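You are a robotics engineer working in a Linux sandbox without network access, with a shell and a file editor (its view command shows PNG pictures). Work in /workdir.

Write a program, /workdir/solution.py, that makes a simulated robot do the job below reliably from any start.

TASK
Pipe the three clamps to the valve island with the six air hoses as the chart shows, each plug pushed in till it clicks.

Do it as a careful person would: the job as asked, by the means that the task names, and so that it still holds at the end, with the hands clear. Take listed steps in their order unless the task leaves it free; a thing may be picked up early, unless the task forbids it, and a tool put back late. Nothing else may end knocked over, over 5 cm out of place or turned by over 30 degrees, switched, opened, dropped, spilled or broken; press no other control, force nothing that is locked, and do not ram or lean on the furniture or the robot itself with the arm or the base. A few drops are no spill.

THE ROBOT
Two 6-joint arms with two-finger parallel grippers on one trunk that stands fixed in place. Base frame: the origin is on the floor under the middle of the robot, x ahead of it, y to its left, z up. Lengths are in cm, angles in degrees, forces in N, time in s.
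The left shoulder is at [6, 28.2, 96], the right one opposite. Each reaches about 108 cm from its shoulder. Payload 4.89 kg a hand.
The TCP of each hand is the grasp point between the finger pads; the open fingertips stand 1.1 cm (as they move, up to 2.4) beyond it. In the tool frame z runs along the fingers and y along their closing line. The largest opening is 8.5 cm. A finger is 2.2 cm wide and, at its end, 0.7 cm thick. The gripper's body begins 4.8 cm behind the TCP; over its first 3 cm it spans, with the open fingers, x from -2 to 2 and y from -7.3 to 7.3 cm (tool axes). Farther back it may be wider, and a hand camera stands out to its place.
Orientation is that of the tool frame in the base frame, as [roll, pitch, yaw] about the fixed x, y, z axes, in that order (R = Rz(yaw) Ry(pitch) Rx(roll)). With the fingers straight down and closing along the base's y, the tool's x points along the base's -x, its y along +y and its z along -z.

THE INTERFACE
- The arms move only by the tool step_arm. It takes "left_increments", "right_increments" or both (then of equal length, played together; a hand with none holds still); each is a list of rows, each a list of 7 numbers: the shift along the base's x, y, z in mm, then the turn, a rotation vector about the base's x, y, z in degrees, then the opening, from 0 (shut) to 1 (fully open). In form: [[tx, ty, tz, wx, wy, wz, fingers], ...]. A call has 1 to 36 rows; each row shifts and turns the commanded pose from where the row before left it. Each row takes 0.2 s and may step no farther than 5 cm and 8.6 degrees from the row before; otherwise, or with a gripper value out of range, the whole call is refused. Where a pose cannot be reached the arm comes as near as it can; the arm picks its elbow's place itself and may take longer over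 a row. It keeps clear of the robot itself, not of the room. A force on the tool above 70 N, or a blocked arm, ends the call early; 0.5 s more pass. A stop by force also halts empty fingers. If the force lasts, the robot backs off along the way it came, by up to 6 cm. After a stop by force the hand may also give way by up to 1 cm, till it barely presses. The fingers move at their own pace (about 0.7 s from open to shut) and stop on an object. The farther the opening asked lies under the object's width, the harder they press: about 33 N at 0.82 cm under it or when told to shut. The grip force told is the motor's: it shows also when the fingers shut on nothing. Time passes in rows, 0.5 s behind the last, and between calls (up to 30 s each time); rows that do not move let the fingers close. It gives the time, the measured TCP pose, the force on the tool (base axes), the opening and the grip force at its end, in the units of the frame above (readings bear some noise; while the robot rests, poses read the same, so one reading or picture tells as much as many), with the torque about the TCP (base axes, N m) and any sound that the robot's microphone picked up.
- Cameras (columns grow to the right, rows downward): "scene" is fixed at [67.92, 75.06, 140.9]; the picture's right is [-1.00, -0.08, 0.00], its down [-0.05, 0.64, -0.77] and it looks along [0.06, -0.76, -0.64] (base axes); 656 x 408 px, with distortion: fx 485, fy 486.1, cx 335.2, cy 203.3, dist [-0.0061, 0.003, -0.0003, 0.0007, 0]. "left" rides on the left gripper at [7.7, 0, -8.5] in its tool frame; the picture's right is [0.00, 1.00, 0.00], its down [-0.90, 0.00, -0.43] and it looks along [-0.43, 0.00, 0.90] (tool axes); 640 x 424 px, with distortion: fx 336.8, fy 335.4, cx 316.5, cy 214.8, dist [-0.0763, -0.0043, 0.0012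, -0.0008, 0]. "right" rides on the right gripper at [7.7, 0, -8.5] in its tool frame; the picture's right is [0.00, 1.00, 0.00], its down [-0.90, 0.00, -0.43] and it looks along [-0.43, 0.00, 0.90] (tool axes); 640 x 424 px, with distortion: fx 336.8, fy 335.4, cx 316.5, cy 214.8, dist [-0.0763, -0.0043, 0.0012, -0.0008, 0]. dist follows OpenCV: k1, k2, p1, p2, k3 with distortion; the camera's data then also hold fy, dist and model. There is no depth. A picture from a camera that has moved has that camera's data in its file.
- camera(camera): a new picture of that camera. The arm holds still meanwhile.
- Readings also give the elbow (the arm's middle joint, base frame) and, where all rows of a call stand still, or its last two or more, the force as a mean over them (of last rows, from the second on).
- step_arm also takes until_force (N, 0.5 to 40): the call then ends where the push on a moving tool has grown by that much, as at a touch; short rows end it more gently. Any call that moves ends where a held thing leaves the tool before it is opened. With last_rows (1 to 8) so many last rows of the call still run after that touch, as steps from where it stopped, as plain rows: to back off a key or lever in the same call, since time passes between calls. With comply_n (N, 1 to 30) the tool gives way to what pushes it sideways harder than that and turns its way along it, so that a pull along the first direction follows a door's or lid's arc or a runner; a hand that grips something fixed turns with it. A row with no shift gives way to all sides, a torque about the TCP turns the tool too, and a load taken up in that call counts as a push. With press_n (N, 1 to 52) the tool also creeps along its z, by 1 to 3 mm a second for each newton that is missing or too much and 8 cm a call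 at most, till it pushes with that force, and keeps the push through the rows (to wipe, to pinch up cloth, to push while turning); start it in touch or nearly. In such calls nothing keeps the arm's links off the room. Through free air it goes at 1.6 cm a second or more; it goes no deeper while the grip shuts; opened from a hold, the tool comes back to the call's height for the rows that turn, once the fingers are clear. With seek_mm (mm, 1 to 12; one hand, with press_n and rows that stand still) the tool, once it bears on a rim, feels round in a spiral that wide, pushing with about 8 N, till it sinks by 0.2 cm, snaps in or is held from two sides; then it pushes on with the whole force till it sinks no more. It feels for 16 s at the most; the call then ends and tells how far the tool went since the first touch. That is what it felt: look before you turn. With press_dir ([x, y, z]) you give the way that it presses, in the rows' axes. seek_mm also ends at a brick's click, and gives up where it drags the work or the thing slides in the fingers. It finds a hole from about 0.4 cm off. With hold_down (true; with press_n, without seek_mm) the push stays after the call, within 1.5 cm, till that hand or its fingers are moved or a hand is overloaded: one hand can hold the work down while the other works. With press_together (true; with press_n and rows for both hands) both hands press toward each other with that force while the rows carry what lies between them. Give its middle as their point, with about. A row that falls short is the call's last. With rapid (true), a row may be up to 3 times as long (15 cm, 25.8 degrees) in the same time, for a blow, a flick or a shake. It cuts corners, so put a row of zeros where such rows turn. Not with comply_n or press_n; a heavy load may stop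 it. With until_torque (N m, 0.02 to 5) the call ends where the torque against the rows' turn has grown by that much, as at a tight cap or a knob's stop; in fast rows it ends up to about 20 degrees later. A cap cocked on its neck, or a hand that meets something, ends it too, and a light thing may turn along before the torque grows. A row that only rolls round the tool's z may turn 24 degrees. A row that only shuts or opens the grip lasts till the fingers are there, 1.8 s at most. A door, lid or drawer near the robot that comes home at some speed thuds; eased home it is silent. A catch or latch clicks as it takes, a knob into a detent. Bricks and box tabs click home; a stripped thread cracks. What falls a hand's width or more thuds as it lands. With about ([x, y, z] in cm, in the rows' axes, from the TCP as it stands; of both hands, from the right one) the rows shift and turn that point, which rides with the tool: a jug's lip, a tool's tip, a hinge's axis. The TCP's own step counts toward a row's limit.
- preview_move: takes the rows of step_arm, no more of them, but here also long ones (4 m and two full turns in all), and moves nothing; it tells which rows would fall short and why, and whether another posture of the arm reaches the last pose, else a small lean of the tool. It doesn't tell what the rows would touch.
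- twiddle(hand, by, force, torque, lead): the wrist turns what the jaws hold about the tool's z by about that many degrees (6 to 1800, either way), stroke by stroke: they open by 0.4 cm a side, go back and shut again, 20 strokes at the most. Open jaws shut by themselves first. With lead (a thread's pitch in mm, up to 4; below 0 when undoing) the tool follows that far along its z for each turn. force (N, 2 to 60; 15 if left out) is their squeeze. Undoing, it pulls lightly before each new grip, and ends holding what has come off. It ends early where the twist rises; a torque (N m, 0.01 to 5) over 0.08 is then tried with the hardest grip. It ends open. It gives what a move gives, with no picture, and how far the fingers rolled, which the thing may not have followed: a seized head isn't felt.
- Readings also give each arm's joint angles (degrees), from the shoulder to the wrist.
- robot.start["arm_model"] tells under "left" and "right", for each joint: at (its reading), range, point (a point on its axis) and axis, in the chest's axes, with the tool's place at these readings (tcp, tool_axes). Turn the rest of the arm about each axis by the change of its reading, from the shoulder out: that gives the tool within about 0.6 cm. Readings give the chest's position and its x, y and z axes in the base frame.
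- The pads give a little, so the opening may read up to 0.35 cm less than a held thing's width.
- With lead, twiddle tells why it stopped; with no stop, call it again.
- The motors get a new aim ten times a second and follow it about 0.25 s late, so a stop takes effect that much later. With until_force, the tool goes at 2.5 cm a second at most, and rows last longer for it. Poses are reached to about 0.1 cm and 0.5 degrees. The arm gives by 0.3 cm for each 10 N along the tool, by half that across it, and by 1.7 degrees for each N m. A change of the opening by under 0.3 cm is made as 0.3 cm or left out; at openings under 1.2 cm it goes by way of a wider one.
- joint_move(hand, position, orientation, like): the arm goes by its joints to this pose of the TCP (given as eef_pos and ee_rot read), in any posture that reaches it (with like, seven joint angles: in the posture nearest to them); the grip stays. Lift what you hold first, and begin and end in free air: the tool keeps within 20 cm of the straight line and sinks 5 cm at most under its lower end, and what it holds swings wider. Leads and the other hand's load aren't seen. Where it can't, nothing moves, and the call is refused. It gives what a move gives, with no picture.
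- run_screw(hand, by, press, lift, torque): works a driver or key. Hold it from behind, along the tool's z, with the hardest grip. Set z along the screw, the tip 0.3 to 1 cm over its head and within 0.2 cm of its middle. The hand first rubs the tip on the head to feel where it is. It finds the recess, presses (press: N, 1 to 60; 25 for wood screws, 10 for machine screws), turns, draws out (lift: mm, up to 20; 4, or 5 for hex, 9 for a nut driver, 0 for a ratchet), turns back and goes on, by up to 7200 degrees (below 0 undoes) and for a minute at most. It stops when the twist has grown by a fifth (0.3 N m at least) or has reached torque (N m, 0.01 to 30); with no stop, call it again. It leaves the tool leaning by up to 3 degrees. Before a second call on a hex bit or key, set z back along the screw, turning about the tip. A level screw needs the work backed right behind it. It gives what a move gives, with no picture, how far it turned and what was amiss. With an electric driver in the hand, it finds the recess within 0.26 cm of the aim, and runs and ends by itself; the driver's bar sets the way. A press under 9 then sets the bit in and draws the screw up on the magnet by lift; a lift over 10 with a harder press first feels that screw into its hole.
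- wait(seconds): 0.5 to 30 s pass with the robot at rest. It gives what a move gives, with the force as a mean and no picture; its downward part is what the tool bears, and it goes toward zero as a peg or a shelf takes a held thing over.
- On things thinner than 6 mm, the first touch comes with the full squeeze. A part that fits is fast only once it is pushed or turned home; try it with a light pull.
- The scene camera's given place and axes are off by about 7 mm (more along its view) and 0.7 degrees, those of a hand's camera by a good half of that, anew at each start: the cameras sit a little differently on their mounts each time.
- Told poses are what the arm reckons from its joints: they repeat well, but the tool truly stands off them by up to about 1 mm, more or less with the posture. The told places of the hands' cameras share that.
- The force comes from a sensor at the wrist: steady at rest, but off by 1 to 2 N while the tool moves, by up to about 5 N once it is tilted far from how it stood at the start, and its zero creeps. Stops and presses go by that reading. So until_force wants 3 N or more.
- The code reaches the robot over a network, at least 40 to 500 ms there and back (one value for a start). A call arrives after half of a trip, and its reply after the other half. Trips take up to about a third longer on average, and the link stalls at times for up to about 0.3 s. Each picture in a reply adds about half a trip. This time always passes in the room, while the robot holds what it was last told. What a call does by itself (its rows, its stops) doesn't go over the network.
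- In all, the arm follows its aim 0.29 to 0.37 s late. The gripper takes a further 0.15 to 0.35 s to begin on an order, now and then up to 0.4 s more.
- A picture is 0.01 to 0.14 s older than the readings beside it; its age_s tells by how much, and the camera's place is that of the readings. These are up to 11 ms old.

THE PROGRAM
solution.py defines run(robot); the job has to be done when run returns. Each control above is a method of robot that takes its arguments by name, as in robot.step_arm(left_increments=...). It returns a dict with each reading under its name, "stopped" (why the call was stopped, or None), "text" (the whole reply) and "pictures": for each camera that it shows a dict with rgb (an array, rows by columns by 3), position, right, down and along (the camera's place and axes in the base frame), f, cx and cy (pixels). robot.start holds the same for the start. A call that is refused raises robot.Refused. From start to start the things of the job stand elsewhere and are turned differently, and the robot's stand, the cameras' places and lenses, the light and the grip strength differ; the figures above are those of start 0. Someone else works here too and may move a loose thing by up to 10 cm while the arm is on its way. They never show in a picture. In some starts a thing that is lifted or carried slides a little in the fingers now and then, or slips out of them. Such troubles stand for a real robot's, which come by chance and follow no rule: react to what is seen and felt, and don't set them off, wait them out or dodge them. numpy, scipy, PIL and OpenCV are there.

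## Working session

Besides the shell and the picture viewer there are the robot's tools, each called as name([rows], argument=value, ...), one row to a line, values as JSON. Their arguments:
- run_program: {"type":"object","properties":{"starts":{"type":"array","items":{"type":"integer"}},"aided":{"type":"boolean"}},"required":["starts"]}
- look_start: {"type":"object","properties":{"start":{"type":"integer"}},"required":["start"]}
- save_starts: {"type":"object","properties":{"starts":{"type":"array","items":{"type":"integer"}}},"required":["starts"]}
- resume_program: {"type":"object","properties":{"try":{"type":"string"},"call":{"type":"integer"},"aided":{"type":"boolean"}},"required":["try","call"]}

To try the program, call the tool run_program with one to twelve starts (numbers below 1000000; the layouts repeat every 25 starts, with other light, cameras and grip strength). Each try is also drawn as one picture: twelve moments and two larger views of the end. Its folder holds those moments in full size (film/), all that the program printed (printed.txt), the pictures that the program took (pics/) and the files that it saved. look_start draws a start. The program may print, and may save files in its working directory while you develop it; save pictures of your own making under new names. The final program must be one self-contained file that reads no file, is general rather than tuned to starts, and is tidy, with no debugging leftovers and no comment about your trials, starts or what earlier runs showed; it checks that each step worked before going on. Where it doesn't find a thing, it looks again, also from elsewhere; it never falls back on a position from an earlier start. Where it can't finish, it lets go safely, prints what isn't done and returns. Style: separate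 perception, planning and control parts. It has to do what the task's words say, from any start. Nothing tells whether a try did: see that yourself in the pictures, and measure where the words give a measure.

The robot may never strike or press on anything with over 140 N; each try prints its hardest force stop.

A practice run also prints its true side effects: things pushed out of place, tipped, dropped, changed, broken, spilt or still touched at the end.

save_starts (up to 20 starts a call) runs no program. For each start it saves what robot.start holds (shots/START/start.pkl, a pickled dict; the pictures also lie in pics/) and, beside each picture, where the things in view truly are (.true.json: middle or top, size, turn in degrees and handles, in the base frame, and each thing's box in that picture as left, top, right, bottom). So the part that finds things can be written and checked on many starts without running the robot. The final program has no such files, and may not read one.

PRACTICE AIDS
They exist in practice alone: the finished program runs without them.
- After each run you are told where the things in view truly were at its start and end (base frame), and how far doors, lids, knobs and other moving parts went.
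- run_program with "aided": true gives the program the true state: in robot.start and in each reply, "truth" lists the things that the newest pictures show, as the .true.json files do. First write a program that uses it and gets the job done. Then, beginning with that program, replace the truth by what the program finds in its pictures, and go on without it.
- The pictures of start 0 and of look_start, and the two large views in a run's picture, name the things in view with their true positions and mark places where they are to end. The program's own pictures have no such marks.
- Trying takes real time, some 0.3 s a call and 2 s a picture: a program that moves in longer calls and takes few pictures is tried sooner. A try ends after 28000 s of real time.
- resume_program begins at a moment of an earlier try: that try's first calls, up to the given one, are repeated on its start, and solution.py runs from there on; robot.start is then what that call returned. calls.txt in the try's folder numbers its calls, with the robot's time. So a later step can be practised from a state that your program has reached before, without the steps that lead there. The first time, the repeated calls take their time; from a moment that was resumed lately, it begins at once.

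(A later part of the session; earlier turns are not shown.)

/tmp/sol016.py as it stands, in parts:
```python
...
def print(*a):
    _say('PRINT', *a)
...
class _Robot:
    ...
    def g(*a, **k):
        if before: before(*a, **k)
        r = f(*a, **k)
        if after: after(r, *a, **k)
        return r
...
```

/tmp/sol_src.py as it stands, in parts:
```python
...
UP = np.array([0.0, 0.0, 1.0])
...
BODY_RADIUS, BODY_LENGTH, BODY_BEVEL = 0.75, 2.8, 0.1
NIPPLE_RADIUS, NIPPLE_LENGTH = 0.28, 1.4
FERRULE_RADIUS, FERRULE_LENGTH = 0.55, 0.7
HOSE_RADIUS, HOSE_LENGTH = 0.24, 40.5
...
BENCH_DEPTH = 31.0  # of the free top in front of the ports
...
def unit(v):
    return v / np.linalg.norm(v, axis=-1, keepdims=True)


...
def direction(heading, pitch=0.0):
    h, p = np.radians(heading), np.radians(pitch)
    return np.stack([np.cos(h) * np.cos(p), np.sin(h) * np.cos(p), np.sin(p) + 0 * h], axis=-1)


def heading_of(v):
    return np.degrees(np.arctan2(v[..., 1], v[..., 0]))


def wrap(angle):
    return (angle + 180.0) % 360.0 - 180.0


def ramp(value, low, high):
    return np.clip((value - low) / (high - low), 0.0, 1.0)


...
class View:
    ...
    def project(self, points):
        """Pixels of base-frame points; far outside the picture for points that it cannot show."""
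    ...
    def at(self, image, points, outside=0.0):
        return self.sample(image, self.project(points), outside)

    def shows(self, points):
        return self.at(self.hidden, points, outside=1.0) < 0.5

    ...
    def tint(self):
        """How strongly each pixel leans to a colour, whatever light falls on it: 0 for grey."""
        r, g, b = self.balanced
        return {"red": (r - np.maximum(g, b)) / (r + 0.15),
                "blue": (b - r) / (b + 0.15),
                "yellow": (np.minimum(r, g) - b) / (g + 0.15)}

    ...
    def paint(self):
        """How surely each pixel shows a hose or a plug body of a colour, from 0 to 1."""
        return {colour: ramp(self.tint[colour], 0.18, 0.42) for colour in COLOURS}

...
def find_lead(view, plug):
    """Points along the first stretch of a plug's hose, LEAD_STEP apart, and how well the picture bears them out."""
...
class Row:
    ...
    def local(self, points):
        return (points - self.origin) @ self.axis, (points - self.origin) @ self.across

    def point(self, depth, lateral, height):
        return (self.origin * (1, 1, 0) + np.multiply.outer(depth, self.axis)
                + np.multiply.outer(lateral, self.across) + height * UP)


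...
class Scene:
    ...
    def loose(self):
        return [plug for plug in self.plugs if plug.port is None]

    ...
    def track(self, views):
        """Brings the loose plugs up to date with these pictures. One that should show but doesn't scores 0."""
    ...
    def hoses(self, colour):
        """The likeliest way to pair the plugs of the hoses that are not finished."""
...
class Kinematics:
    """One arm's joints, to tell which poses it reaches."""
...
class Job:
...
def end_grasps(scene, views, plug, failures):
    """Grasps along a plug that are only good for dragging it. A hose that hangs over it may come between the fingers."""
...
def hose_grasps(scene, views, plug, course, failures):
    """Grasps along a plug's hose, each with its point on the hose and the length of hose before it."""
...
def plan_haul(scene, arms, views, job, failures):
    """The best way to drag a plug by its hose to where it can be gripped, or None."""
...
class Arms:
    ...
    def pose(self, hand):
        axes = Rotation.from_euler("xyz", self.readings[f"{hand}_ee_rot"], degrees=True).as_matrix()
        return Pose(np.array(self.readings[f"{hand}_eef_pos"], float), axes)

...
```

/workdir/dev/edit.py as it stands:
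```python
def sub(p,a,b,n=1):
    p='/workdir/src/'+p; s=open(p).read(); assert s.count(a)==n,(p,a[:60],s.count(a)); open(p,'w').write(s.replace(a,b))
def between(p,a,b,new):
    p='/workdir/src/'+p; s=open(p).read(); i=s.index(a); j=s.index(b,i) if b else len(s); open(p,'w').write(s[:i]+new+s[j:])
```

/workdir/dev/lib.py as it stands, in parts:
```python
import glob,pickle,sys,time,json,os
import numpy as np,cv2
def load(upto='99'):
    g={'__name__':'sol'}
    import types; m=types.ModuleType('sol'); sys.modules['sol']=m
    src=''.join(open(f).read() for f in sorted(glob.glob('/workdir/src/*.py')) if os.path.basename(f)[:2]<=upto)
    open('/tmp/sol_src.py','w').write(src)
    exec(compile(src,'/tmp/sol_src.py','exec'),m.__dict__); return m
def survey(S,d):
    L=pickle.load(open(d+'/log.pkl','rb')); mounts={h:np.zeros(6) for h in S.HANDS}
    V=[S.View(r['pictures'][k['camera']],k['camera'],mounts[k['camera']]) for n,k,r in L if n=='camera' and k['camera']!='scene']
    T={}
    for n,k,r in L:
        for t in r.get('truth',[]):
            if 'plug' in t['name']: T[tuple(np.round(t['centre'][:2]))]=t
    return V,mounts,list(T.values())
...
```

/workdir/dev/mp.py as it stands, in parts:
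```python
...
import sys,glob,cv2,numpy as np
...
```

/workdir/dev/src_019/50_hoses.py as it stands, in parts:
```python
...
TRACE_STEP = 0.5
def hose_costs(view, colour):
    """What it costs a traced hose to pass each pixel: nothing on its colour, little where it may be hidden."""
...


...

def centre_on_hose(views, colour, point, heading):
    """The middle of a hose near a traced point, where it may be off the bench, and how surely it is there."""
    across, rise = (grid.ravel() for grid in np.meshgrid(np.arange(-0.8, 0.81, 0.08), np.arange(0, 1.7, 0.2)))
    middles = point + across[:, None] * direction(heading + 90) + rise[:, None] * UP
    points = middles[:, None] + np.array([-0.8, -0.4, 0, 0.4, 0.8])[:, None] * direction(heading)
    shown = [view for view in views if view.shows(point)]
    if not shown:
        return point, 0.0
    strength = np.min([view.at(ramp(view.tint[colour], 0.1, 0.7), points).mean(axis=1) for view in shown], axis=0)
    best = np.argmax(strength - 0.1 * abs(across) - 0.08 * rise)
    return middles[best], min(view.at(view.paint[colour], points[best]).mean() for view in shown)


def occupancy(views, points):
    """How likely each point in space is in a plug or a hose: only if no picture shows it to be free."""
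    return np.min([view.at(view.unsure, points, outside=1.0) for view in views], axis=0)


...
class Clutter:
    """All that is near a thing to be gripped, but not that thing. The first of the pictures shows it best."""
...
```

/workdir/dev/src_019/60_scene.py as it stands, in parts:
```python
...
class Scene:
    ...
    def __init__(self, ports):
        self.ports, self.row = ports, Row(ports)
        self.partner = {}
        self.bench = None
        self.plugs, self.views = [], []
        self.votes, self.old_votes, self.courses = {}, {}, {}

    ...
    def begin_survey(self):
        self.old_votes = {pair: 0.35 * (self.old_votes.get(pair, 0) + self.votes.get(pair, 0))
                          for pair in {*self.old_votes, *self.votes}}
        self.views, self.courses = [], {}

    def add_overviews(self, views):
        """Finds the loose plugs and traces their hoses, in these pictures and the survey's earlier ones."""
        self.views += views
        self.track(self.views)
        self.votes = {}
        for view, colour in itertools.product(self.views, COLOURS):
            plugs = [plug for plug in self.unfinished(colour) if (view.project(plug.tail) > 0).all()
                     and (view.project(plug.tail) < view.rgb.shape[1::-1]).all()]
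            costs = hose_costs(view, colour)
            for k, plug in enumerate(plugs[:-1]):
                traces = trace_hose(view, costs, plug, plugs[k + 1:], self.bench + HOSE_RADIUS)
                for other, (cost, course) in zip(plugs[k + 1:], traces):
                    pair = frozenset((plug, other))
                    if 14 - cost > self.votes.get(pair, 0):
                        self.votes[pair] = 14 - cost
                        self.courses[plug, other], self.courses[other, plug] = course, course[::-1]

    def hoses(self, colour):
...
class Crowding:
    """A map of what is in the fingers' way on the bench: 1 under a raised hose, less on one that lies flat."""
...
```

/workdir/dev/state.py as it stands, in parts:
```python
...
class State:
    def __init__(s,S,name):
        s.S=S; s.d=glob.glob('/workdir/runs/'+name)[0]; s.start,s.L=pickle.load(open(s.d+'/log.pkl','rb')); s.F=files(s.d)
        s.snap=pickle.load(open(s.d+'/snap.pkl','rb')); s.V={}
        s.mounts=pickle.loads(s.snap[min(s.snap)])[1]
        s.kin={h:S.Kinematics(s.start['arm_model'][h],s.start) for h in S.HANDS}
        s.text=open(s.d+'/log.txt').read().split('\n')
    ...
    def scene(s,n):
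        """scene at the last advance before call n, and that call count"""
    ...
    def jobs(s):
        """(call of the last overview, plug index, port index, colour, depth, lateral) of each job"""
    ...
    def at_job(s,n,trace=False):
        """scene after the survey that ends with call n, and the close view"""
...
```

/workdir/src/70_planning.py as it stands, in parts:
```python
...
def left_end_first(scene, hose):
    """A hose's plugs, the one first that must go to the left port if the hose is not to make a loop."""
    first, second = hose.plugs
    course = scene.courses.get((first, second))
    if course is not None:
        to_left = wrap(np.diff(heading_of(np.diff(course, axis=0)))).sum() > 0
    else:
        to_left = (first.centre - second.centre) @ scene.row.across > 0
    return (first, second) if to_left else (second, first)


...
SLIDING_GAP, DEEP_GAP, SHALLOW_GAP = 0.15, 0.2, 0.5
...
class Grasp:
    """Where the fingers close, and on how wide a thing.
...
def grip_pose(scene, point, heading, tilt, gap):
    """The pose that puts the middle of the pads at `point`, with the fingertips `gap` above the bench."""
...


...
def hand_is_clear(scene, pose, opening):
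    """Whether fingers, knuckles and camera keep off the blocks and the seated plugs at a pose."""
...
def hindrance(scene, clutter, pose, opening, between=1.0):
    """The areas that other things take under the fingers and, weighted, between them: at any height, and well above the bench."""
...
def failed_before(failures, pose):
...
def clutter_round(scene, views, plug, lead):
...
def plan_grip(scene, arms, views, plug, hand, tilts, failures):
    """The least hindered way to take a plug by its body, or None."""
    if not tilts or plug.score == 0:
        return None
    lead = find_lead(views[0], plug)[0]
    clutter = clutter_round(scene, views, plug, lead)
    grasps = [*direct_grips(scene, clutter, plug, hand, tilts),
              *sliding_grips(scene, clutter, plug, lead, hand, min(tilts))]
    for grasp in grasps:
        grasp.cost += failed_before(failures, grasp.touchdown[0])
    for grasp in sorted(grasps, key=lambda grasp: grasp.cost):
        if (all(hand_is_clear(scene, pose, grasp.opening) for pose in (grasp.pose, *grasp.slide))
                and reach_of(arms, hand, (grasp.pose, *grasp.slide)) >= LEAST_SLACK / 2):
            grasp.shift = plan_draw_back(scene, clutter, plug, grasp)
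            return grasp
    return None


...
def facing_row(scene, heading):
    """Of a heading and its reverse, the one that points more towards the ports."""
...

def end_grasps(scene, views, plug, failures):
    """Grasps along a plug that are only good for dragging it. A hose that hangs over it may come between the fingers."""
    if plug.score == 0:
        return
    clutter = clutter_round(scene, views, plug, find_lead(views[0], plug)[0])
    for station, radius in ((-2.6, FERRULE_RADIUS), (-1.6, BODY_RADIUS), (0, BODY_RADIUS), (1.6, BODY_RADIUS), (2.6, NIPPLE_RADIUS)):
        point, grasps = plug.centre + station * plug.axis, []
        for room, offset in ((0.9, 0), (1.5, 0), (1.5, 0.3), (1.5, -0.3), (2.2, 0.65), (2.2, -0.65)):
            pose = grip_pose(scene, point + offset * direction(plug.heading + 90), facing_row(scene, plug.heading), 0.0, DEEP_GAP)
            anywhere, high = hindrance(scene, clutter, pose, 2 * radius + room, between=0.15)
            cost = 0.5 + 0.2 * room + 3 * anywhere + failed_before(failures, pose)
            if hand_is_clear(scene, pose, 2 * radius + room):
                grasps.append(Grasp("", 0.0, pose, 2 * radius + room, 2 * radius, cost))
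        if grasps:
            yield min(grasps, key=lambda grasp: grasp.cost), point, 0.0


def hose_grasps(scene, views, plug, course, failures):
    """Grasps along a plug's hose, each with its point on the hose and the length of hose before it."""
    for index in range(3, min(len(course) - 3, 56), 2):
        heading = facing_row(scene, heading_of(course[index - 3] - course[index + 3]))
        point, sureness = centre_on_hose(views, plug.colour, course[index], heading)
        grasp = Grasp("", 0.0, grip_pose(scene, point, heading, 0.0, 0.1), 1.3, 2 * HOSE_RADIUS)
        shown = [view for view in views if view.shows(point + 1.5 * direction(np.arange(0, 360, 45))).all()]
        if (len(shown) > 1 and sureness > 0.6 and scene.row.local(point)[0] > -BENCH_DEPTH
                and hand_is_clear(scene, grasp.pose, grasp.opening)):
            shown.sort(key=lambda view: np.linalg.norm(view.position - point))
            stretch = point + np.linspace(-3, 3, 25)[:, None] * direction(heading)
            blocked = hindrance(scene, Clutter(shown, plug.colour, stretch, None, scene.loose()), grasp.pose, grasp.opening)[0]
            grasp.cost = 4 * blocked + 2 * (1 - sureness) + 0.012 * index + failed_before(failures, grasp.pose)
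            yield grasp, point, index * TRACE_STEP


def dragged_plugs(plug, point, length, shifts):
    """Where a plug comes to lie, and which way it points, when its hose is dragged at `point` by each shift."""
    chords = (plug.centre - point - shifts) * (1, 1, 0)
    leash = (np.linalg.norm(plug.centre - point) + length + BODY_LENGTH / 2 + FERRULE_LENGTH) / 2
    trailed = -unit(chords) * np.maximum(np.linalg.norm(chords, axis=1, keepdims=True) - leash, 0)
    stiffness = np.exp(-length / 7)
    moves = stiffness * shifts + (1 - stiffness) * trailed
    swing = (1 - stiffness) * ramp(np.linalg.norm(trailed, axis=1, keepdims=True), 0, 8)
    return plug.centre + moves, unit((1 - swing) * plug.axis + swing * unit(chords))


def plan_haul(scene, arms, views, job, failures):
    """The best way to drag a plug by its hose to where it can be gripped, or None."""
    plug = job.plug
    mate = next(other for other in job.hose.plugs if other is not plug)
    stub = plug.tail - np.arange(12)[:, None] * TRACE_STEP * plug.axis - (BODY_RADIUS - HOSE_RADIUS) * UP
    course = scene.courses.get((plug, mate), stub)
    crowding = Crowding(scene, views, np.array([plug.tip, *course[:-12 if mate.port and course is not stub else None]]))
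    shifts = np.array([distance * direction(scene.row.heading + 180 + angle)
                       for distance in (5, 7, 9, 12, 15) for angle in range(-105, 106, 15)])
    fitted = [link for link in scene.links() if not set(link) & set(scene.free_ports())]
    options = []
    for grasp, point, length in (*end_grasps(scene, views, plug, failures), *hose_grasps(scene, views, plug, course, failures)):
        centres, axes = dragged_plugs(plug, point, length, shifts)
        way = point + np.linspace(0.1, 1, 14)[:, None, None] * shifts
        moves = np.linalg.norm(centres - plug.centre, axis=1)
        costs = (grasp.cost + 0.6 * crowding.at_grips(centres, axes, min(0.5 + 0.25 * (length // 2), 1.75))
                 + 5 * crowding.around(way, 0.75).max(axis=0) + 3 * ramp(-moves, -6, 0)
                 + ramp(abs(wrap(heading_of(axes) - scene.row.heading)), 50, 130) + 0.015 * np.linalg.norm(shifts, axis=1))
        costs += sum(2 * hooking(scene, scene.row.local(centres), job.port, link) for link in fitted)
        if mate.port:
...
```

View /workdir/v/a.png

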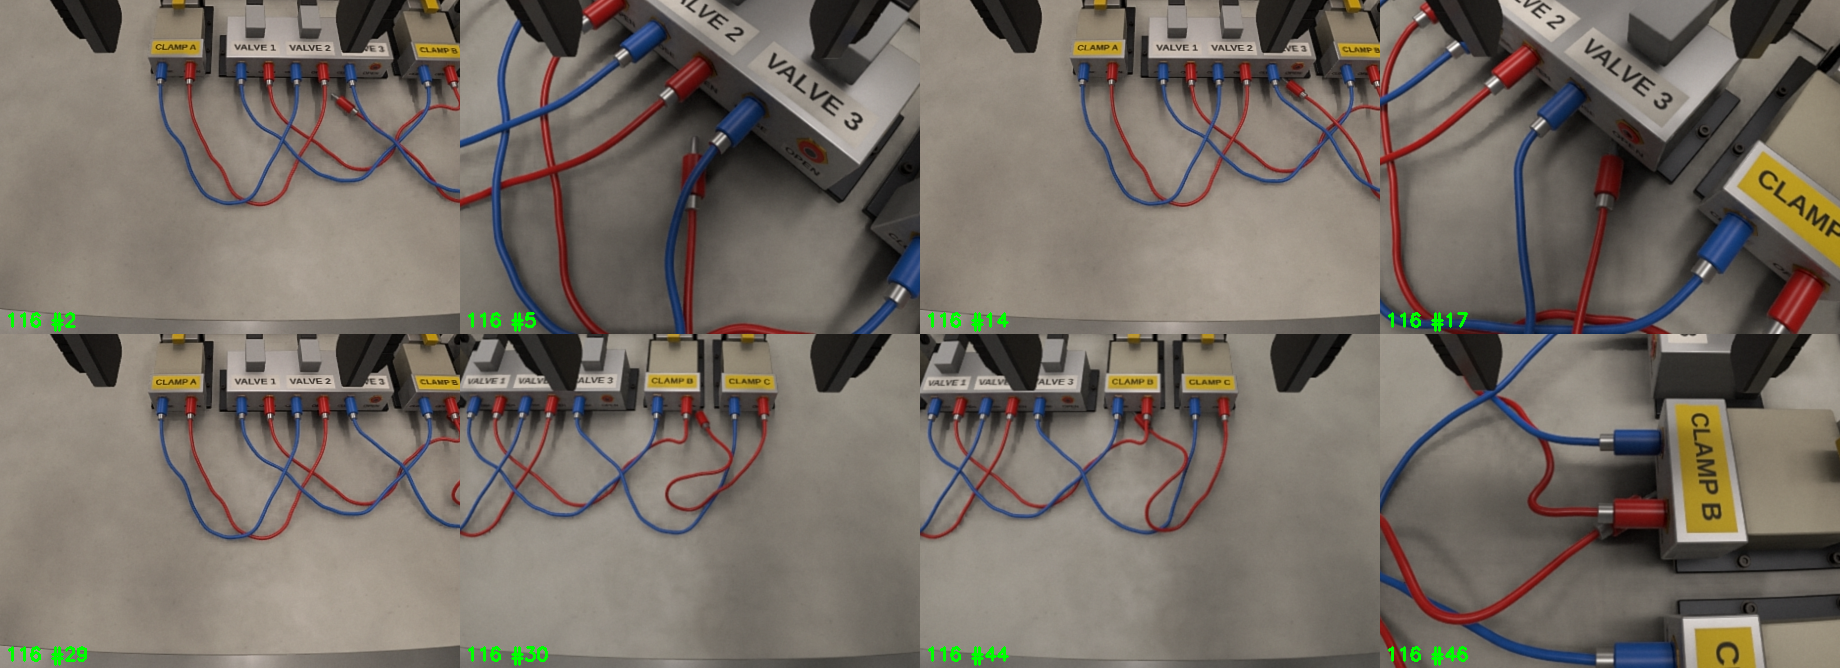

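```bash
cd /workdir; sed -n '/^JOB 6 r(-1.7/,/^SURVEY/p' runs/020_start116/log.txt | cut -c1-220; grep -h "NOTE held" runs/01[3-9]*/log.txt | awk '{print $3}' | sort | uniq -c | sort -k1nr | head -20; echo; python3 dev/brief.py -a '01[3-9]_*' | grep -E "PUTDOWN|PRESS|slipped" | cut -c1-220;  grep -ho "NOTE g[0-9][.0-9]*" runs/0*/log.txt | sort | uniq -c | tail -8; python3 dev/mp.py 020_start116:22 019_start116:205 019_start109:302
```

```text
JOB 6 r(-1.7,-4.9,h42) 7 [88.54 -9.19 78.01]
  #16 t660(2) lr n8     
  #17 cam right
  inspect r(86.61 -9.56 74.78 h32 p-0.0 s0.84)
NOTE c0.25
  take [ 85.13 -10.5   76.83]
NOTE r25 o2.7 z2.79 BACK1.1
  #18 t663(2) r n9  [ 84.34 -11.02  79.07] [-179.9   25.1 -147.5] F[-0.7, -0.7, -1.5] o2.72/0   
  #19 t665(2) r n9 {'until_force': 4} [ 85.12 -10.49  76.79] [-179.9   25.1 -147.5] F[-0.8, -0.2, -0.8] o2.72/0   
  #20 t667(3) r n1  [ 85.1  -10.48  76.79] [-179.9   25.1 -147.9] F[-1.8, 0.1, -1.4] o1.52/31   
  #21 t668(6) r n4 {'until_force': 6.0} [ 84.32 -11.03  77.26] [ 180.    25.  -147.9] F[-0.1, -0.4, -1.7] o1.48/31   
  #22 t675(26) r n12 {'until_force': 6.0} [81.77 -9.15 80.03] [ 179.8   24.8 -179.9] F[-0.1, 0.3, -0.6] o1.48/31   
  #23 cam right
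NOTE held p-15 s0.83 -0.00,-0.11,0.11
NOTE PUTDOWN(-13,-15)h0
  #24 t687(34) r n13 {'until_force': 6.0} [ 75.65 -20.25  78.19] [-179.7   25.3 -179.7] F[0.0, 0.5, -0.8] o1.48/31   
  #25 t689(6) r n5 {'until_force': 4} [ 75.74 -20.15  76.85] [179.9  25.2 179.7] F[-0.4, -0.2, -0.7] o1.48/31   
  #26 t690(4) r n1  [ 75.74 -20.15  76.86] [179.9  25.2 179.7] F[-0.6, 0.0, -0.6] o2.56/0   
  #27 t697(14) r n27 {'until_force': 4.5} [ 75.72 -20.17  90.04] [179.9  25.2 179.7] F[-0.1, 0.1, -0.8] o2.56/0   
PRINT Looking again: a red plug did not go in
  #28 t699(2) lr n8     
  #29 cam left
  #30 cam right
SURVEY 6r(-1,-18,h26,0.72) || 6-8 v9 m99
    179 p0
    121 p-0
     31 p1
     13 p-1
      3 p-2
      2 p-11
      2 p2
      2 p7
      1 None
      1 p-4
      1 p-8
      1 p-9
      1 p27

      2 NOTE g0.57
      1 NOTE g0.58
      3 NOTE g0.59
      2 NOTE g0.60
      3 NOTE g0.61
     10 NOTE g0.62
      1 NOTE g0.63
      1 NOTE g0.83Traceback (most recent call last):
  File "/workdir/dev/brief.py", line 14, in <module>
    for l in open(d+'/log.txt'):
             ~~~~^^^^^^^^^^^^^^
FileNotFoundError: [Errno 2] No such file or directory: '/workdir/runs/013_start3/log.txt'
```

View /workdir/v/a.png

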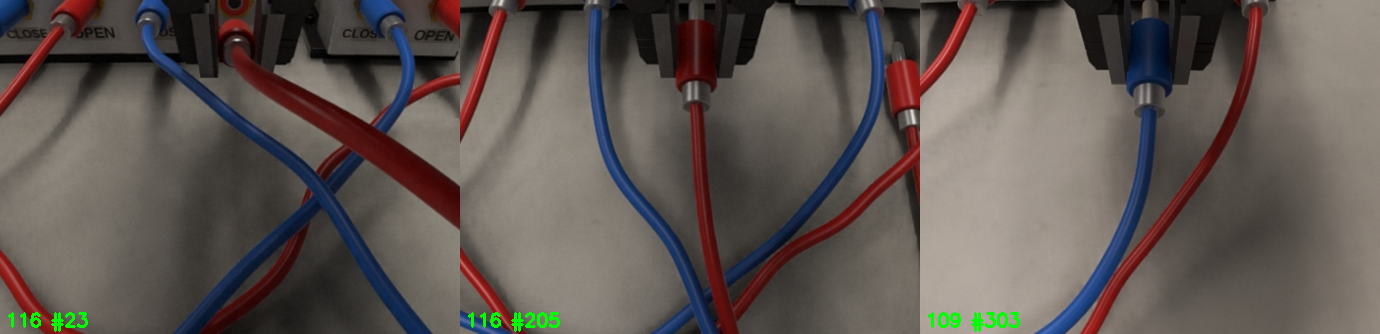

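```bash
cd /workdir/dev && sed -i 's/^for d in \(.*\):$/for d in \1:/' brief.py && cat > t14.py <<'E'
# draw haul candidates: RUN:n,n
from state import *
S=load(); ims=[]
for a in sys.argv[1:]:
    name,ns=a.split(':'); R=State(S,name)
    if 'arm_model' not in R.start or True:
        base=glob.glob('/workdir/runs/019_start'+name.split('start')[1])
        if base and name[:3]!='019' and R.start['time']>1:
            st=pickle.load(open(base[0]+'/log.pkl','rb'))[0]; R.kin={h:S.Kinematics(st['arm_model'][h],st) for h in S.HANDS}
    J={j[0]:j for j in R.jobs()}
    for n in map(int,ns.split(',')):
        _,i,port,c,d,l=J[n]; sc,close=R.at_job(n,True); sc.track([close])
        plug=min((p for p in sc.loose() if p.colour[0]==c),key=lambda p:np.linalg.norm((p.centre-sc.row.point(d,l,74.7))))
        hose=[h for h in sc.hoses(plug.colour) if plug in h.plugs][0]; mate=[p for p in hose.plugs if p is not plug][0]
        views=[close,*sc.views]; g=S.plan_haul(sc,R.kin,views,S.Job(plug,sc.ports[port],hose),[])
        course=sc.courses.get((plug,mate))
        v=min(sc.views,key=lambda v:np.linalg.norm(v.position-plug.centre)); Z=3
        im=cv2.resize(v.rgb[...,::-1],None,fx=Z,fy=Z); P=lambda p: np.round(v.project(p)*Z).astype(np.int32)
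        if course is not None: cv2.polylines(im,[P(course)],False,(255,255,255),1)
        cv2.line(im,P(plug.centre),P(plug.tip),(0,255,255),2)
        G=list(S.end_grasps(sc,views,plug,[]))+(list(S.hose_grasps(sc,views,plug,course,[])) if course is not None else [])
        for gr,pt,ln in G: cv2.circle(im,P(pt),3,(0,255,0),-1)
        print(name,n,'score %.2f'%plug.score,[(ln,round(float(gr.cost),1)) for gr,pt,ln in G], g and round(g.cost,2))
        if g: p=g.pose.position*(1,1,0)+(0,0,74.3); cv2.arrowedLine(im,P(p),P(p+g.shift),(0,255,255),2,tipLength=0.1)
        u,w=P(sc.row.point(-11,sc.row.local(plug.centre)[1],74)); im=cv2.copyMakeBorder(im,400,400,400,400,0)[w+400-300:w+400+300,u+400-300:u+400+300][::-1,::-1].copy()
        cv2.putText(im,'%s#%d'%(name,n),(2,14),0,0.5,(0,255,0),1); ims.append(im)
while len(ims)%3: ims.append(ims[0]*0)
cv2.imwrite('/workdir/v/a.png',np.vstack([np.hstack(ims[i:i+3]) for i in range(0,len(ims),3)]))
E
python3 t14.py 020_start116:30,44,50
```

```text
020_start116 30 score 0.94 [(19.5, 3.0), (20.5, 0.7), (21.5, 0.7), (22.5, 3.0), (23.5, 5.4), (24.5, 5.0), (25.5, 3.6), (26.5, 5.3), (27.5, 7.0)] 4.09
020_start116 44 score 0.00 [] None
020_start116 50 score 0.00 [(19.5, 9.0), (20.5, 8.1), (21.5, 6.6), (22.5, 4.8), (23.5, 1.4), (24.5, 0.7), (25.5, 0.6), (26.5, 0.7), (27.5, 0.8)] 4.11
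```

View /workdir/v/a.png

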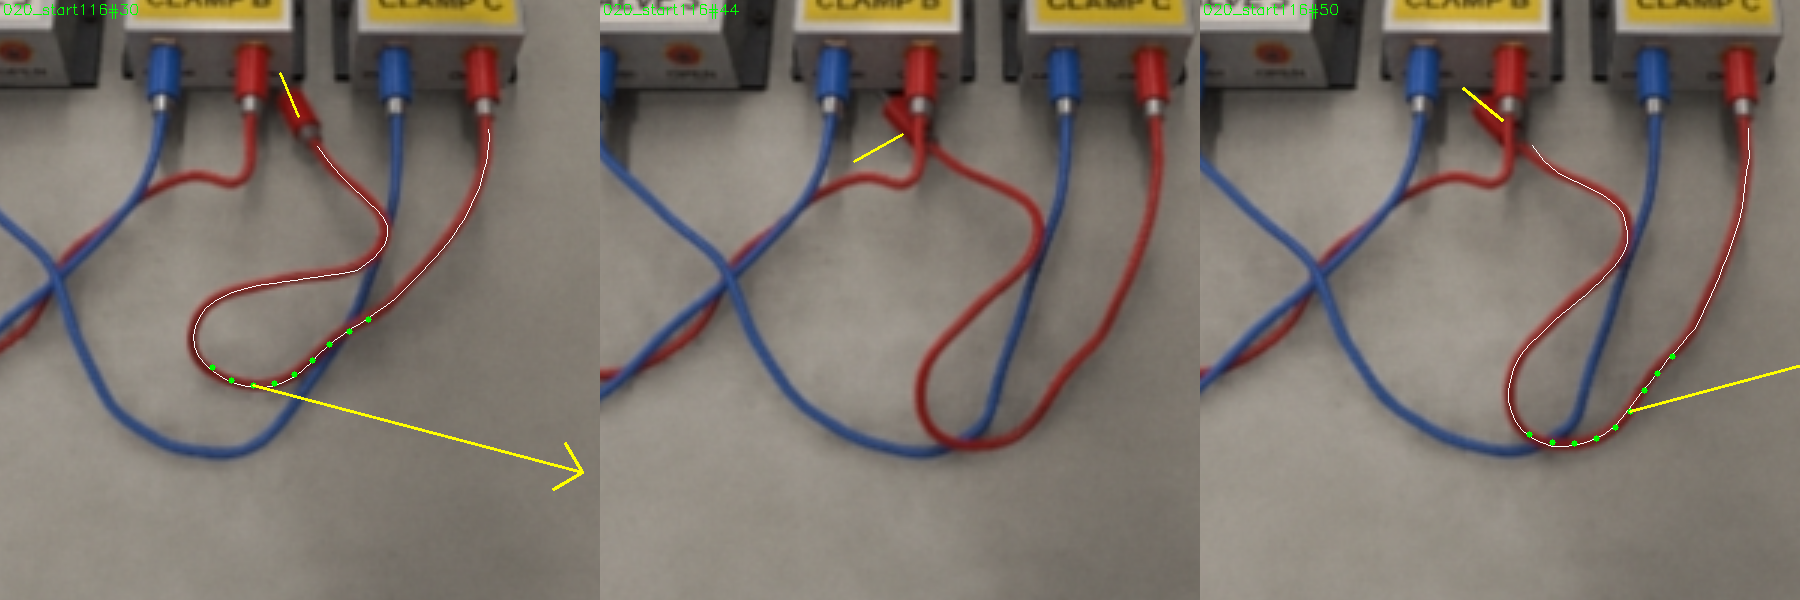

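```bash
cd /workdir; cat src/20_view.py
```

```text
# ======================================================================================
# Perception
# ======================================================================================

class View:
    """A hand camera's picture. `mount` (shift and turn, in camera axes) corrects its told pose."""

    def __init__(self, picture, hand, mount):
        self.hand, self.mount = hand, mount
        self.rgb = np.asarray(picture["rgb"])
        self.told_position = np.array(picture["position"], float)
        axes = np.array([picture["right"], picture["down"], picture["along"]], float).T
        self.told_axes = Rotation.from_matrix(axes).as_matrix()
        self.focal = np.array([picture["f"], picture.get("fy", picture["f"])], float)
        self.centre = np.array([picture["cx"], picture["cy"]], float)
        self.distortion = np.array(picture.get("dist", np.zeros(5)), float)

    @property
    def position(self):
        return self.told_position + self.told_axes @ self.mount[:3]

    @property
    def axes(self):
        return self.told_axes @ turn(self.mount[3:])

    def project(self, points):
        """Pixels of base-frame points; far outside the picture for points that it cannot show."""
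        local = (np.asarray(points) - self.position) @ self.axes
        depth = np.maximum(local[..., 2], 1e-3)
        x, y = local[..., 0] / depth, local[..., 1] / depth
        k1, k2, p1, p2, k3 = self.distortion
        r2 = x * x + y * y
        bounded = np.minimum(r2, 2.5)
        gain = 1 + bounded * (k1 + bounded * (k2 + bounded * k3))
        u = x * gain + 2 * p1 * x * y + p2 * (r2 + 2 * x * x)
        v = y * gain + p1 * (r2 + 2 * y * y) + 2 * p2 * x * y
        pixels = np.stack([u, v], axis=-1) * self.focal + self.centre
        return np.where((r2 < 2.5)[..., None], pixels, -999.0)

    def local_rays(self, pixels):
        matrix = np.array([[self.focal[0], 0, self.centre[0]], [0, self.focal[1], self.centre[1]], [0, 0, 1]])
        flat = np.asarray(pixels, float).reshape(-1, 1, 2)
        xy = cv2.undistortPointsIter(flat, matrix, self.distortion, None, None, (cv2.TERM_CRITERIA_COUNT, 12, 0))
        rays = np.concatenate([xy[:, 0], np.ones((len(flat), 1))], axis=1)
        return unit(rays).reshape(np.shape(pixels)[:-1] + (3,))

    def rays(self, pixels):
        return self.local_rays(pixels) @ self.axes.T

    def on_plane(self, pixels, point, normal=UP):
        rays = self.rays(pixels)
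        return self.position + rays * (((point - self.position) @ normal) / (rays @ normal))[..., None]

    @staticmethod
    def sample(image, pixels, outside=0.0):
        flat = np.asarray(pixels, np.float32).reshape(-1, 2)
        padded = np.zeros((-(-max(len(flat), 1) // 1024), 1024, 2), np.float32)
        padded.reshape(-1, 2)[:len(flat)] = flat
        values = cv2.remap(image, padded, None, cv2.INTER_LINEAR, borderValue=outside)
        return values.reshape(-1)[:len(flat)].reshape(np.shape(pixels)[:-1])

    def at(self, image, points, outside=0.0):
        return self.sample(image, self.project(points), outside)

    def shows(self, points):
        return self.at(self.hidden, points, outside=1.0) < 0.5

    @cached_property
    def balanced(self):
        """The colour planes, scaled so that the grey bench top is 1 in each."""
        image = cv2.GaussianBlur(self.rgb.astype(np.float32), (0, 0), 0.6)
        bench = np.median(image[:int(0.6 * len(image)):4, ::4].reshape(-1, 3), axis=0)
        return cv2.split(image / np.maximum(bench, 8.0))

    @cached_property
    def brightness(self):
        return sum(self.balanced) / 3

    @cached_property
    def tint(self):
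        """How strongly each pixel leans to a colour, whatever light falls on it: 0 for grey."""
        r, g, b = self.balanced
        return {"red": (r - np.maximum(g, b)) / (r + 0.15),
                "blue": (b - r) / (b + 0.15),
                "yellow": (np.minimum(r, g) - b) / (g + 0.15)}

    @cached_property
    def paint(self):
        """How surely each pixel shows a hose or a plug body of a colour, from 0 to 1."""
        return {colour: ramp(self.tint[colour], 0.18, 0.42) for colour in COLOURS}

    @cached_property
    def painted(self):
        """Either colour, and the grey seams where the two meet."""
        either = np.maximum(*self.paint.values())
        seams = [cv2.dilate(paint, np.ones((7, 7), np.uint8)) for paint in self.paint.values()]
        return np.maximum(either, np.min([*seams, cv2.morphologyEx(either, cv2.MORPH_CLOSE, np.ones((5, 5), np.uint8))], axis=0))

    @cached_property
    def likely(self):
        """The paint of a colour, and a good part of whatever may lie over it."""
        return {colour: paint + 0.6 * (self.painted - paint) for colour, paint in self.paint.items()}

    @cached_property
    def unsure(self):
        """1 wherever a plug or a hose may be, as far as this picture tells."""
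        return np.maximum(cv2.dilate(self.painted, np.ones((3, 3), np.uint8)), self.hidden)

    @cached_property
    def hidden(self):
        """1 where the gripper's own dark fingers fill the picture."""
        dark = (self.brightness < 0.42) & (np.maximum(self.tint["red"], self.tint["blue"]) < 0.25)
        dark[:int(0.56 * len(dark))] = False
        dark = cv2.morphologyEx(dark.astype(np.uint8), cv2.MORPH_OPEN, np.ones((11, 11), np.uint8))
        labels = cv2.connectedComponents(dark)[1]
        fingers = np.isin(labels, [k for k in np.unique(labels[-1]) if k])
        return cv2.dilate(fingers.astype(np.float32), np.ones((5, 5), np.uint8))
```

```bash
cd /workdir/dev && python3 - <<'E'
from edit import *
f='50_hoses.py'
between(f,'def centre_on_hose(','def occupancy(','''def lift_course(views, colour, course, eye):
    """Moves each point of a course traced from `eye` along its line of sight, to where all pictures show the hose."""
    rises = np.arange(0, 8, 0.2)
    sights = (eye - course) / (eye - course)[:, 2:]
    points = course[:, None] + rises[:, None] * sights[:, None]
    costs = 0.02 * rises + np.mean([view.at(cv2.blur(hose_costs(view, colour), (3, 3)), points, outside=0.3)
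                                    for view in views], axis=0)
    climbs = 0.6 * np.subtract.outer(rises, rises) ** 2
    totals, parents = costs[0], []
    for cost in costs[1:]:
        parents.append((totals + climbs).argmin(axis=1))
        totals = (totals + climbs).min(axis=1) + cost
    levels = [totals.argmin()]
    for parent in reversed(parents):
        levels.append(parent[levels[-1]])
    return points[np.arange(len(course)), levels[::-1]]


def centre_on_hose(views, colour, point, tangent, lowest):
    """The middle of a hose near a point of its course, not under the height `lowest`, and how surely it is there."""
    across, rise = (grid.ravel() for grid in np.meshgrid(np.arange(-0.8, 0.81, 0.08), np.arange(-0.6, 1.1, 0.2)))
    rise = np.maximum(rise, lowest - point[2])
    middles = point + across[:, None] * unit(np.cross(UP, tangent)) + rise[:, None] * UP
    points = middles[:, None] + np.array([-0.8, -0.4, 0, 0.4, 0.8])[:, None] * tangent
    shown = [view for view in views if view.shows(point)]
    if not shown:
        return point, 0.0
    strength = np.min([view.at(ramp(view.tint[colour], 0.1, 0.7), points).mean(axis=1) for view in shown], axis=0)
    best = np.argmax(strength - 0.1 * abs(across) - 0.08 * abs(rise))
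    return middles[best], min(view.at(view.paint[colour], points[best]).mean() for view in shown)


''')
f='60_scene.py'
sub(f,"self.votes, self.old_votes, self.courses = {}, {}, {}","self.votes, self.old_votes, self.traces = {}, {}, {}")
sub(f,"self.views, self.courses = [], {}","self.views, self.traces = [], {}")
sub(f,'''                        self.courses[plug, other], self.courses[other, plug] = course, course[::-1]
''','''                        self.traces[plug, other] = course, view.position
                        self.traces[other, plug] = course[::-1], view.position

    def course(self, views, plug, mate):
        """Points along the hose from a plug to its mate; if it was not traced, along its first stretch only."""
        if (plug, mate) in self.traces:
            return lift_course(views, plug.colour, *self.traces[plug, mate])
        return plug.tail - np.arange(12)[:, None] * TRACE_STEP * plug.axis - (BODY_RADIUS - HOSE_RADIUS) * UP
''')
f='70_planning.py'
sub(f,'''    course = scene.courses.get((first, second))
    if course is not None:
        to_left = wrap(np.diff(heading_of(np.diff(course, axis=0)))).sum() > 0
''','''    if (first, second) in scene.traces:
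        to_left = wrap(np.diff(heading_of(np.diff(scene.traces[first, second][0], axis=0)))).sum() > 0
''')
between(f,'def end_grasps(','def dragged_plugs(','''def end_grasps(scene, views, plug, failures):
    """Grasps along a plug that are only good for dragging it. A hose that hangs over it may come between the fingers."""
    clutter = clutter_round(scene, views, plug, find_lead(views[0], plug)[0])
    parts = {-2.6: FERRULE_RADIUS, -1.6: BODY_RADIUS, 0.0: BODY_RADIUS, 1.6: BODY_RADIUS, 2.6: NIPPLE_RADIUS}
    spreads = ((0.9, 0), (1.5, 0), (1.5, 0.3), (1.5, -0.3), (2.2, 0.65), (2.2, -0.65))
    for station, radius in parts.items():
        point, grasps = plug.centre + station * plug.axis, []
        for tilt, (room, offset) in itertools.product((0.0, 20.0, 35.0), spreads):
            middle = point + offset * direction(plug.heading + 90)
            pose, opening = grip_pose(scene, middle, facing_row(scene, plug.heading), tilt, DEEP_GAP), 2 * radius + room
            if hand_is_clear(scene, pose, opening):
                blocked = hindrance(scene, clutter, pose, opening, between=0.15)[0]
                cost = 0.5 + 0.2 * room + 0.01 * tilt + 3 * blocked + failed_before(failures, pose)
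                grasps.append(Grasp("", tilt, pose, opening, 2 * radius, cost))
        if grasps:
            yield min(grasps, key=lambda grasp: grasp.cost), point, 0.0


def hose_grasps(scene, views, plug, course, failures):
    """Grasps along a plug's hose, each with its point on the hose and the length of hose before it."""
    for index in range(3, min(len(course) - 3, 56), 2):
        tangent = unit(course[index + 3] - course[index - 3])
        point, sureness = centre_on_hose(views, plug.colour, course[index], tangent, scene.bench + HOSE_RADIUS)
        gap = max(point[2] - scene.bench - 1.3, 0.1)
        pose, opening = grip_pose(scene, point, facing_row(scene, heading_of(tangent)), 0.0, gap), 1.3 + 0.5 * (gap > 0.6)
        shown = [view for view in views if view.shows(point + 1.5 * direction(np.arange(0, 360, 45))).all()]
        if (len(shown) > 1 and sureness > 0.6 and scene.row.local(point)[0] > -BENCH_DEPTH
                and hand_is_clear(scene, pose, opening)):
            shown.sort(key=lambda view: np.linalg.norm(view.position - point))
            stretch = point + np.linspace(-3, 3, 25)[:, None] * tangent
            anywhere, high = hindrance(scene, Clutter(shown, plug.colour, stretch, None, scene.loose()), pose, opening)
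            cost = (4 * (high if gap > 0.6 else anywhere) + 2 * (1 - sureness) + abs(tangent[2]) + 0.012 * index
                    + failed_before(failures, pose))
            yield Grasp("", 0.0, pose, opening, 2 * HOSE_RADIUS, cost), point, index * TRACE_STEP


''')
sub(f,'''    stub = plug.tail - np.arange(12)[:, None] * TRACE_STEP * plug.axis - (BODY_RADIUS - HOSE_RADIUS) * UP
    course = scene.courses.get((plug, mate), stub)
    crowding = Crowding(scene, views, np.array([plug.tip, *course[:-12 if mate.port and course is not stub else None]]))
''','''    course = scene.course(views, plug, mate)
    crowding = Crowding(scene, views, np.array([plug.tip, *course[:max(len(course) - 12, 12) if mate.port else None]]))
    grasps = [*hose_grasps(scene, views, plug, course, failures), *(end_grasps(scene, views, plug, failures) if plug.score else ())]
''')
sub(f,"in (*end_grasps(scene, views, plug, failures), *hose_grasps(scene, views, plug, course, failures)):","in grasps:")
sub(f,"leash = (np.linalg.norm(plug.centre - point) + length","leash = (np.linalg.norm((plug.centre - point)[:2]) + length")
E
sed -i 's/course=sc.courses.get((plug,mate))/course=sc.course(views,plug,mate)/; s/print(name,n,.score/print(np.round(course[::4,2]-sc.bench,1)); &/' t14.py; python3 t14.py 020_start116:3,30,50 019_start109:175,148 019_start108:146
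```

```text
[1.2 1.2 1.2 1.4 1.6 1.8 1.6 1.  0.6 0.2 0.2 0.2 0.4 1.2 1.8 2.6 2.8 3.4 3.6 4.  4.  4. ]
020_start116 3 score 0.84 [(0.0, 1.7), (0.0, 1.6), (8.5, 9.8), (9.5, 8.5), (10.5, 8.6), (11.5, 8.5), (12.5, 8.2), (13.5, 9.8), (16.5, 12.2), (17.5, 12.9), (18.5, 12.2), (19.5, 11.1), (20.5, 10.9), (21.5, 10.8), (22.5, 10.4), (27.5, 8.5)] 1.84
[1.8 2.6 4.  4.8 5.  4.8 4.6 4.6 3.8 2.  0.8 0.2 0.4 1.2 2.  2.4 2.4 3.2 3.6 3.8 3.8]
020_start116 30 score 0.94 [(0.0, 1.0), (1.5, 0.5), (2.5, 0.6), (3.5, 3.1), (5.5, 6.4), (6.5, 9.6), (7.5, 12.2), (8.5, 9.4), (9.5, 3.8), (10.5, 0.6), (11.5, 0.4), (12.5, 0.3), (13.5, 0.5), (14.5, 0.6), (15.5, 1.6), (16.5, 3.2), (17.5, 4.0), (18.5, 4.0), (19.5, 2.2), (20.5, 0.9), (21.5, 0.9), (22.5, 3.1), (23.5, 5.6), (24.5, 5.5), (25.5, 4.0), (26.5, 5.0), (27.5, 6.8)] 0.67
[2.6 2.6 3.8 4.8 5.  4.6 4.4 4.2 3.6 2.4 1.2 0.4 0.4 0.8 1.4 1.8 2.6 3.2 3.6 4.  3.8]
020_start116 50 score 0.00 [(1.5, 1.2), (2.5, 0.5), (3.5, 0.6), (4.5, 0.7), (5.5, 4.8), (6.5, 7.2), (7.5, 4.6), (8.5, 4.6), (9.5, 6.3), (10.5, 4.7), (11.5, 2.2), (12.5, 0.8), (13.5, 0.5), (14.5, 0.6), (15.5, 1.0), (16.5, 1.5), (17.5, 1.9), (18.5, 6.3), (19.5, 10.1), (20.5, 8.7), (21.5, 6.6), (22.5, 4.9), (23.5, 1.6), (24.5, 0.8), (25.5, 0.9), (26.5, 0.8), (27.5, 1.0)] 0.65
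[0.6 0.4 0.4 0.4 0.2 0.2 0.2 0.4 1.2 2.4 3.2 3.8 4.  3.2 2.6 2.6 2.6 2.8 3.  3.4 3.6 3.8]
019_start109 175 score 0.84 [(0.0, 1.5), (0.0, 1.6), (1.5, 8.7), (14.5, 4.8), (15.5, 2.5), (16.5, 2.4), (17.5, 5.1), (18.5, 7.7), (19.5, 8.9), (20.5, 8.4), (21.5, 6.1), (22.5, 4.3), (23.5, 2.5), (24.5, 2.3), (25.5, 4.4), (26.5, 8.6), (27.5, 15.8)] 1.63
[0.6 0.4 0.4 0.2 0.2 0.2 0.2 0.2 0.2 0.2 0.2 0.2 0.2 0.2 0.2 0.2 0.2 0.2 0.2 0.2 0.6]
019_start109 148 score 0.85 [(4.5, 0.2), (7.5, 0.3), (8.5, 0.3), (9.5, 0.4), (10.5, 0.3), (11.5, 0.6), (12.5, 0.4), (13.5, 1.4), (14.5, 1.4), (15.5, 1.2)] 0.49
[1.4 1.4 1.  0.4 0.4 0.4 0.6 0.6 0.2 0.2 0.4 0.4 1.2 2.  2.8 3.6 4.4 5.  5.6 6.2 6.6 5.4]
019_start108 146 score 1.00 [(0.0, 1.7), (0.0, 1.3), (0.0, 2.2), (0.0, 3.8), (0.0, 2.0), (1.5, 0.4), (2.5, 0.2), (3.5, 0.3), (4.5, 0.4), (5.5, 0.8), (6.5, 2.5), (7.5, 5.6), (8.5, 5.8), (9.5, 7.5), (11.5, 4.1), (12.5, 0.3), (13.5, 2.3), (14.5, 1.5), (15.5, 0.7), (16.5, 0.9), (17.5, 1.8), (18.5, 6.0), (23.5, 11.1), (24.5, 11.7), (25.5, 14.4), (26.5, 17.3), (27.5, 18.6)] 1.57
```

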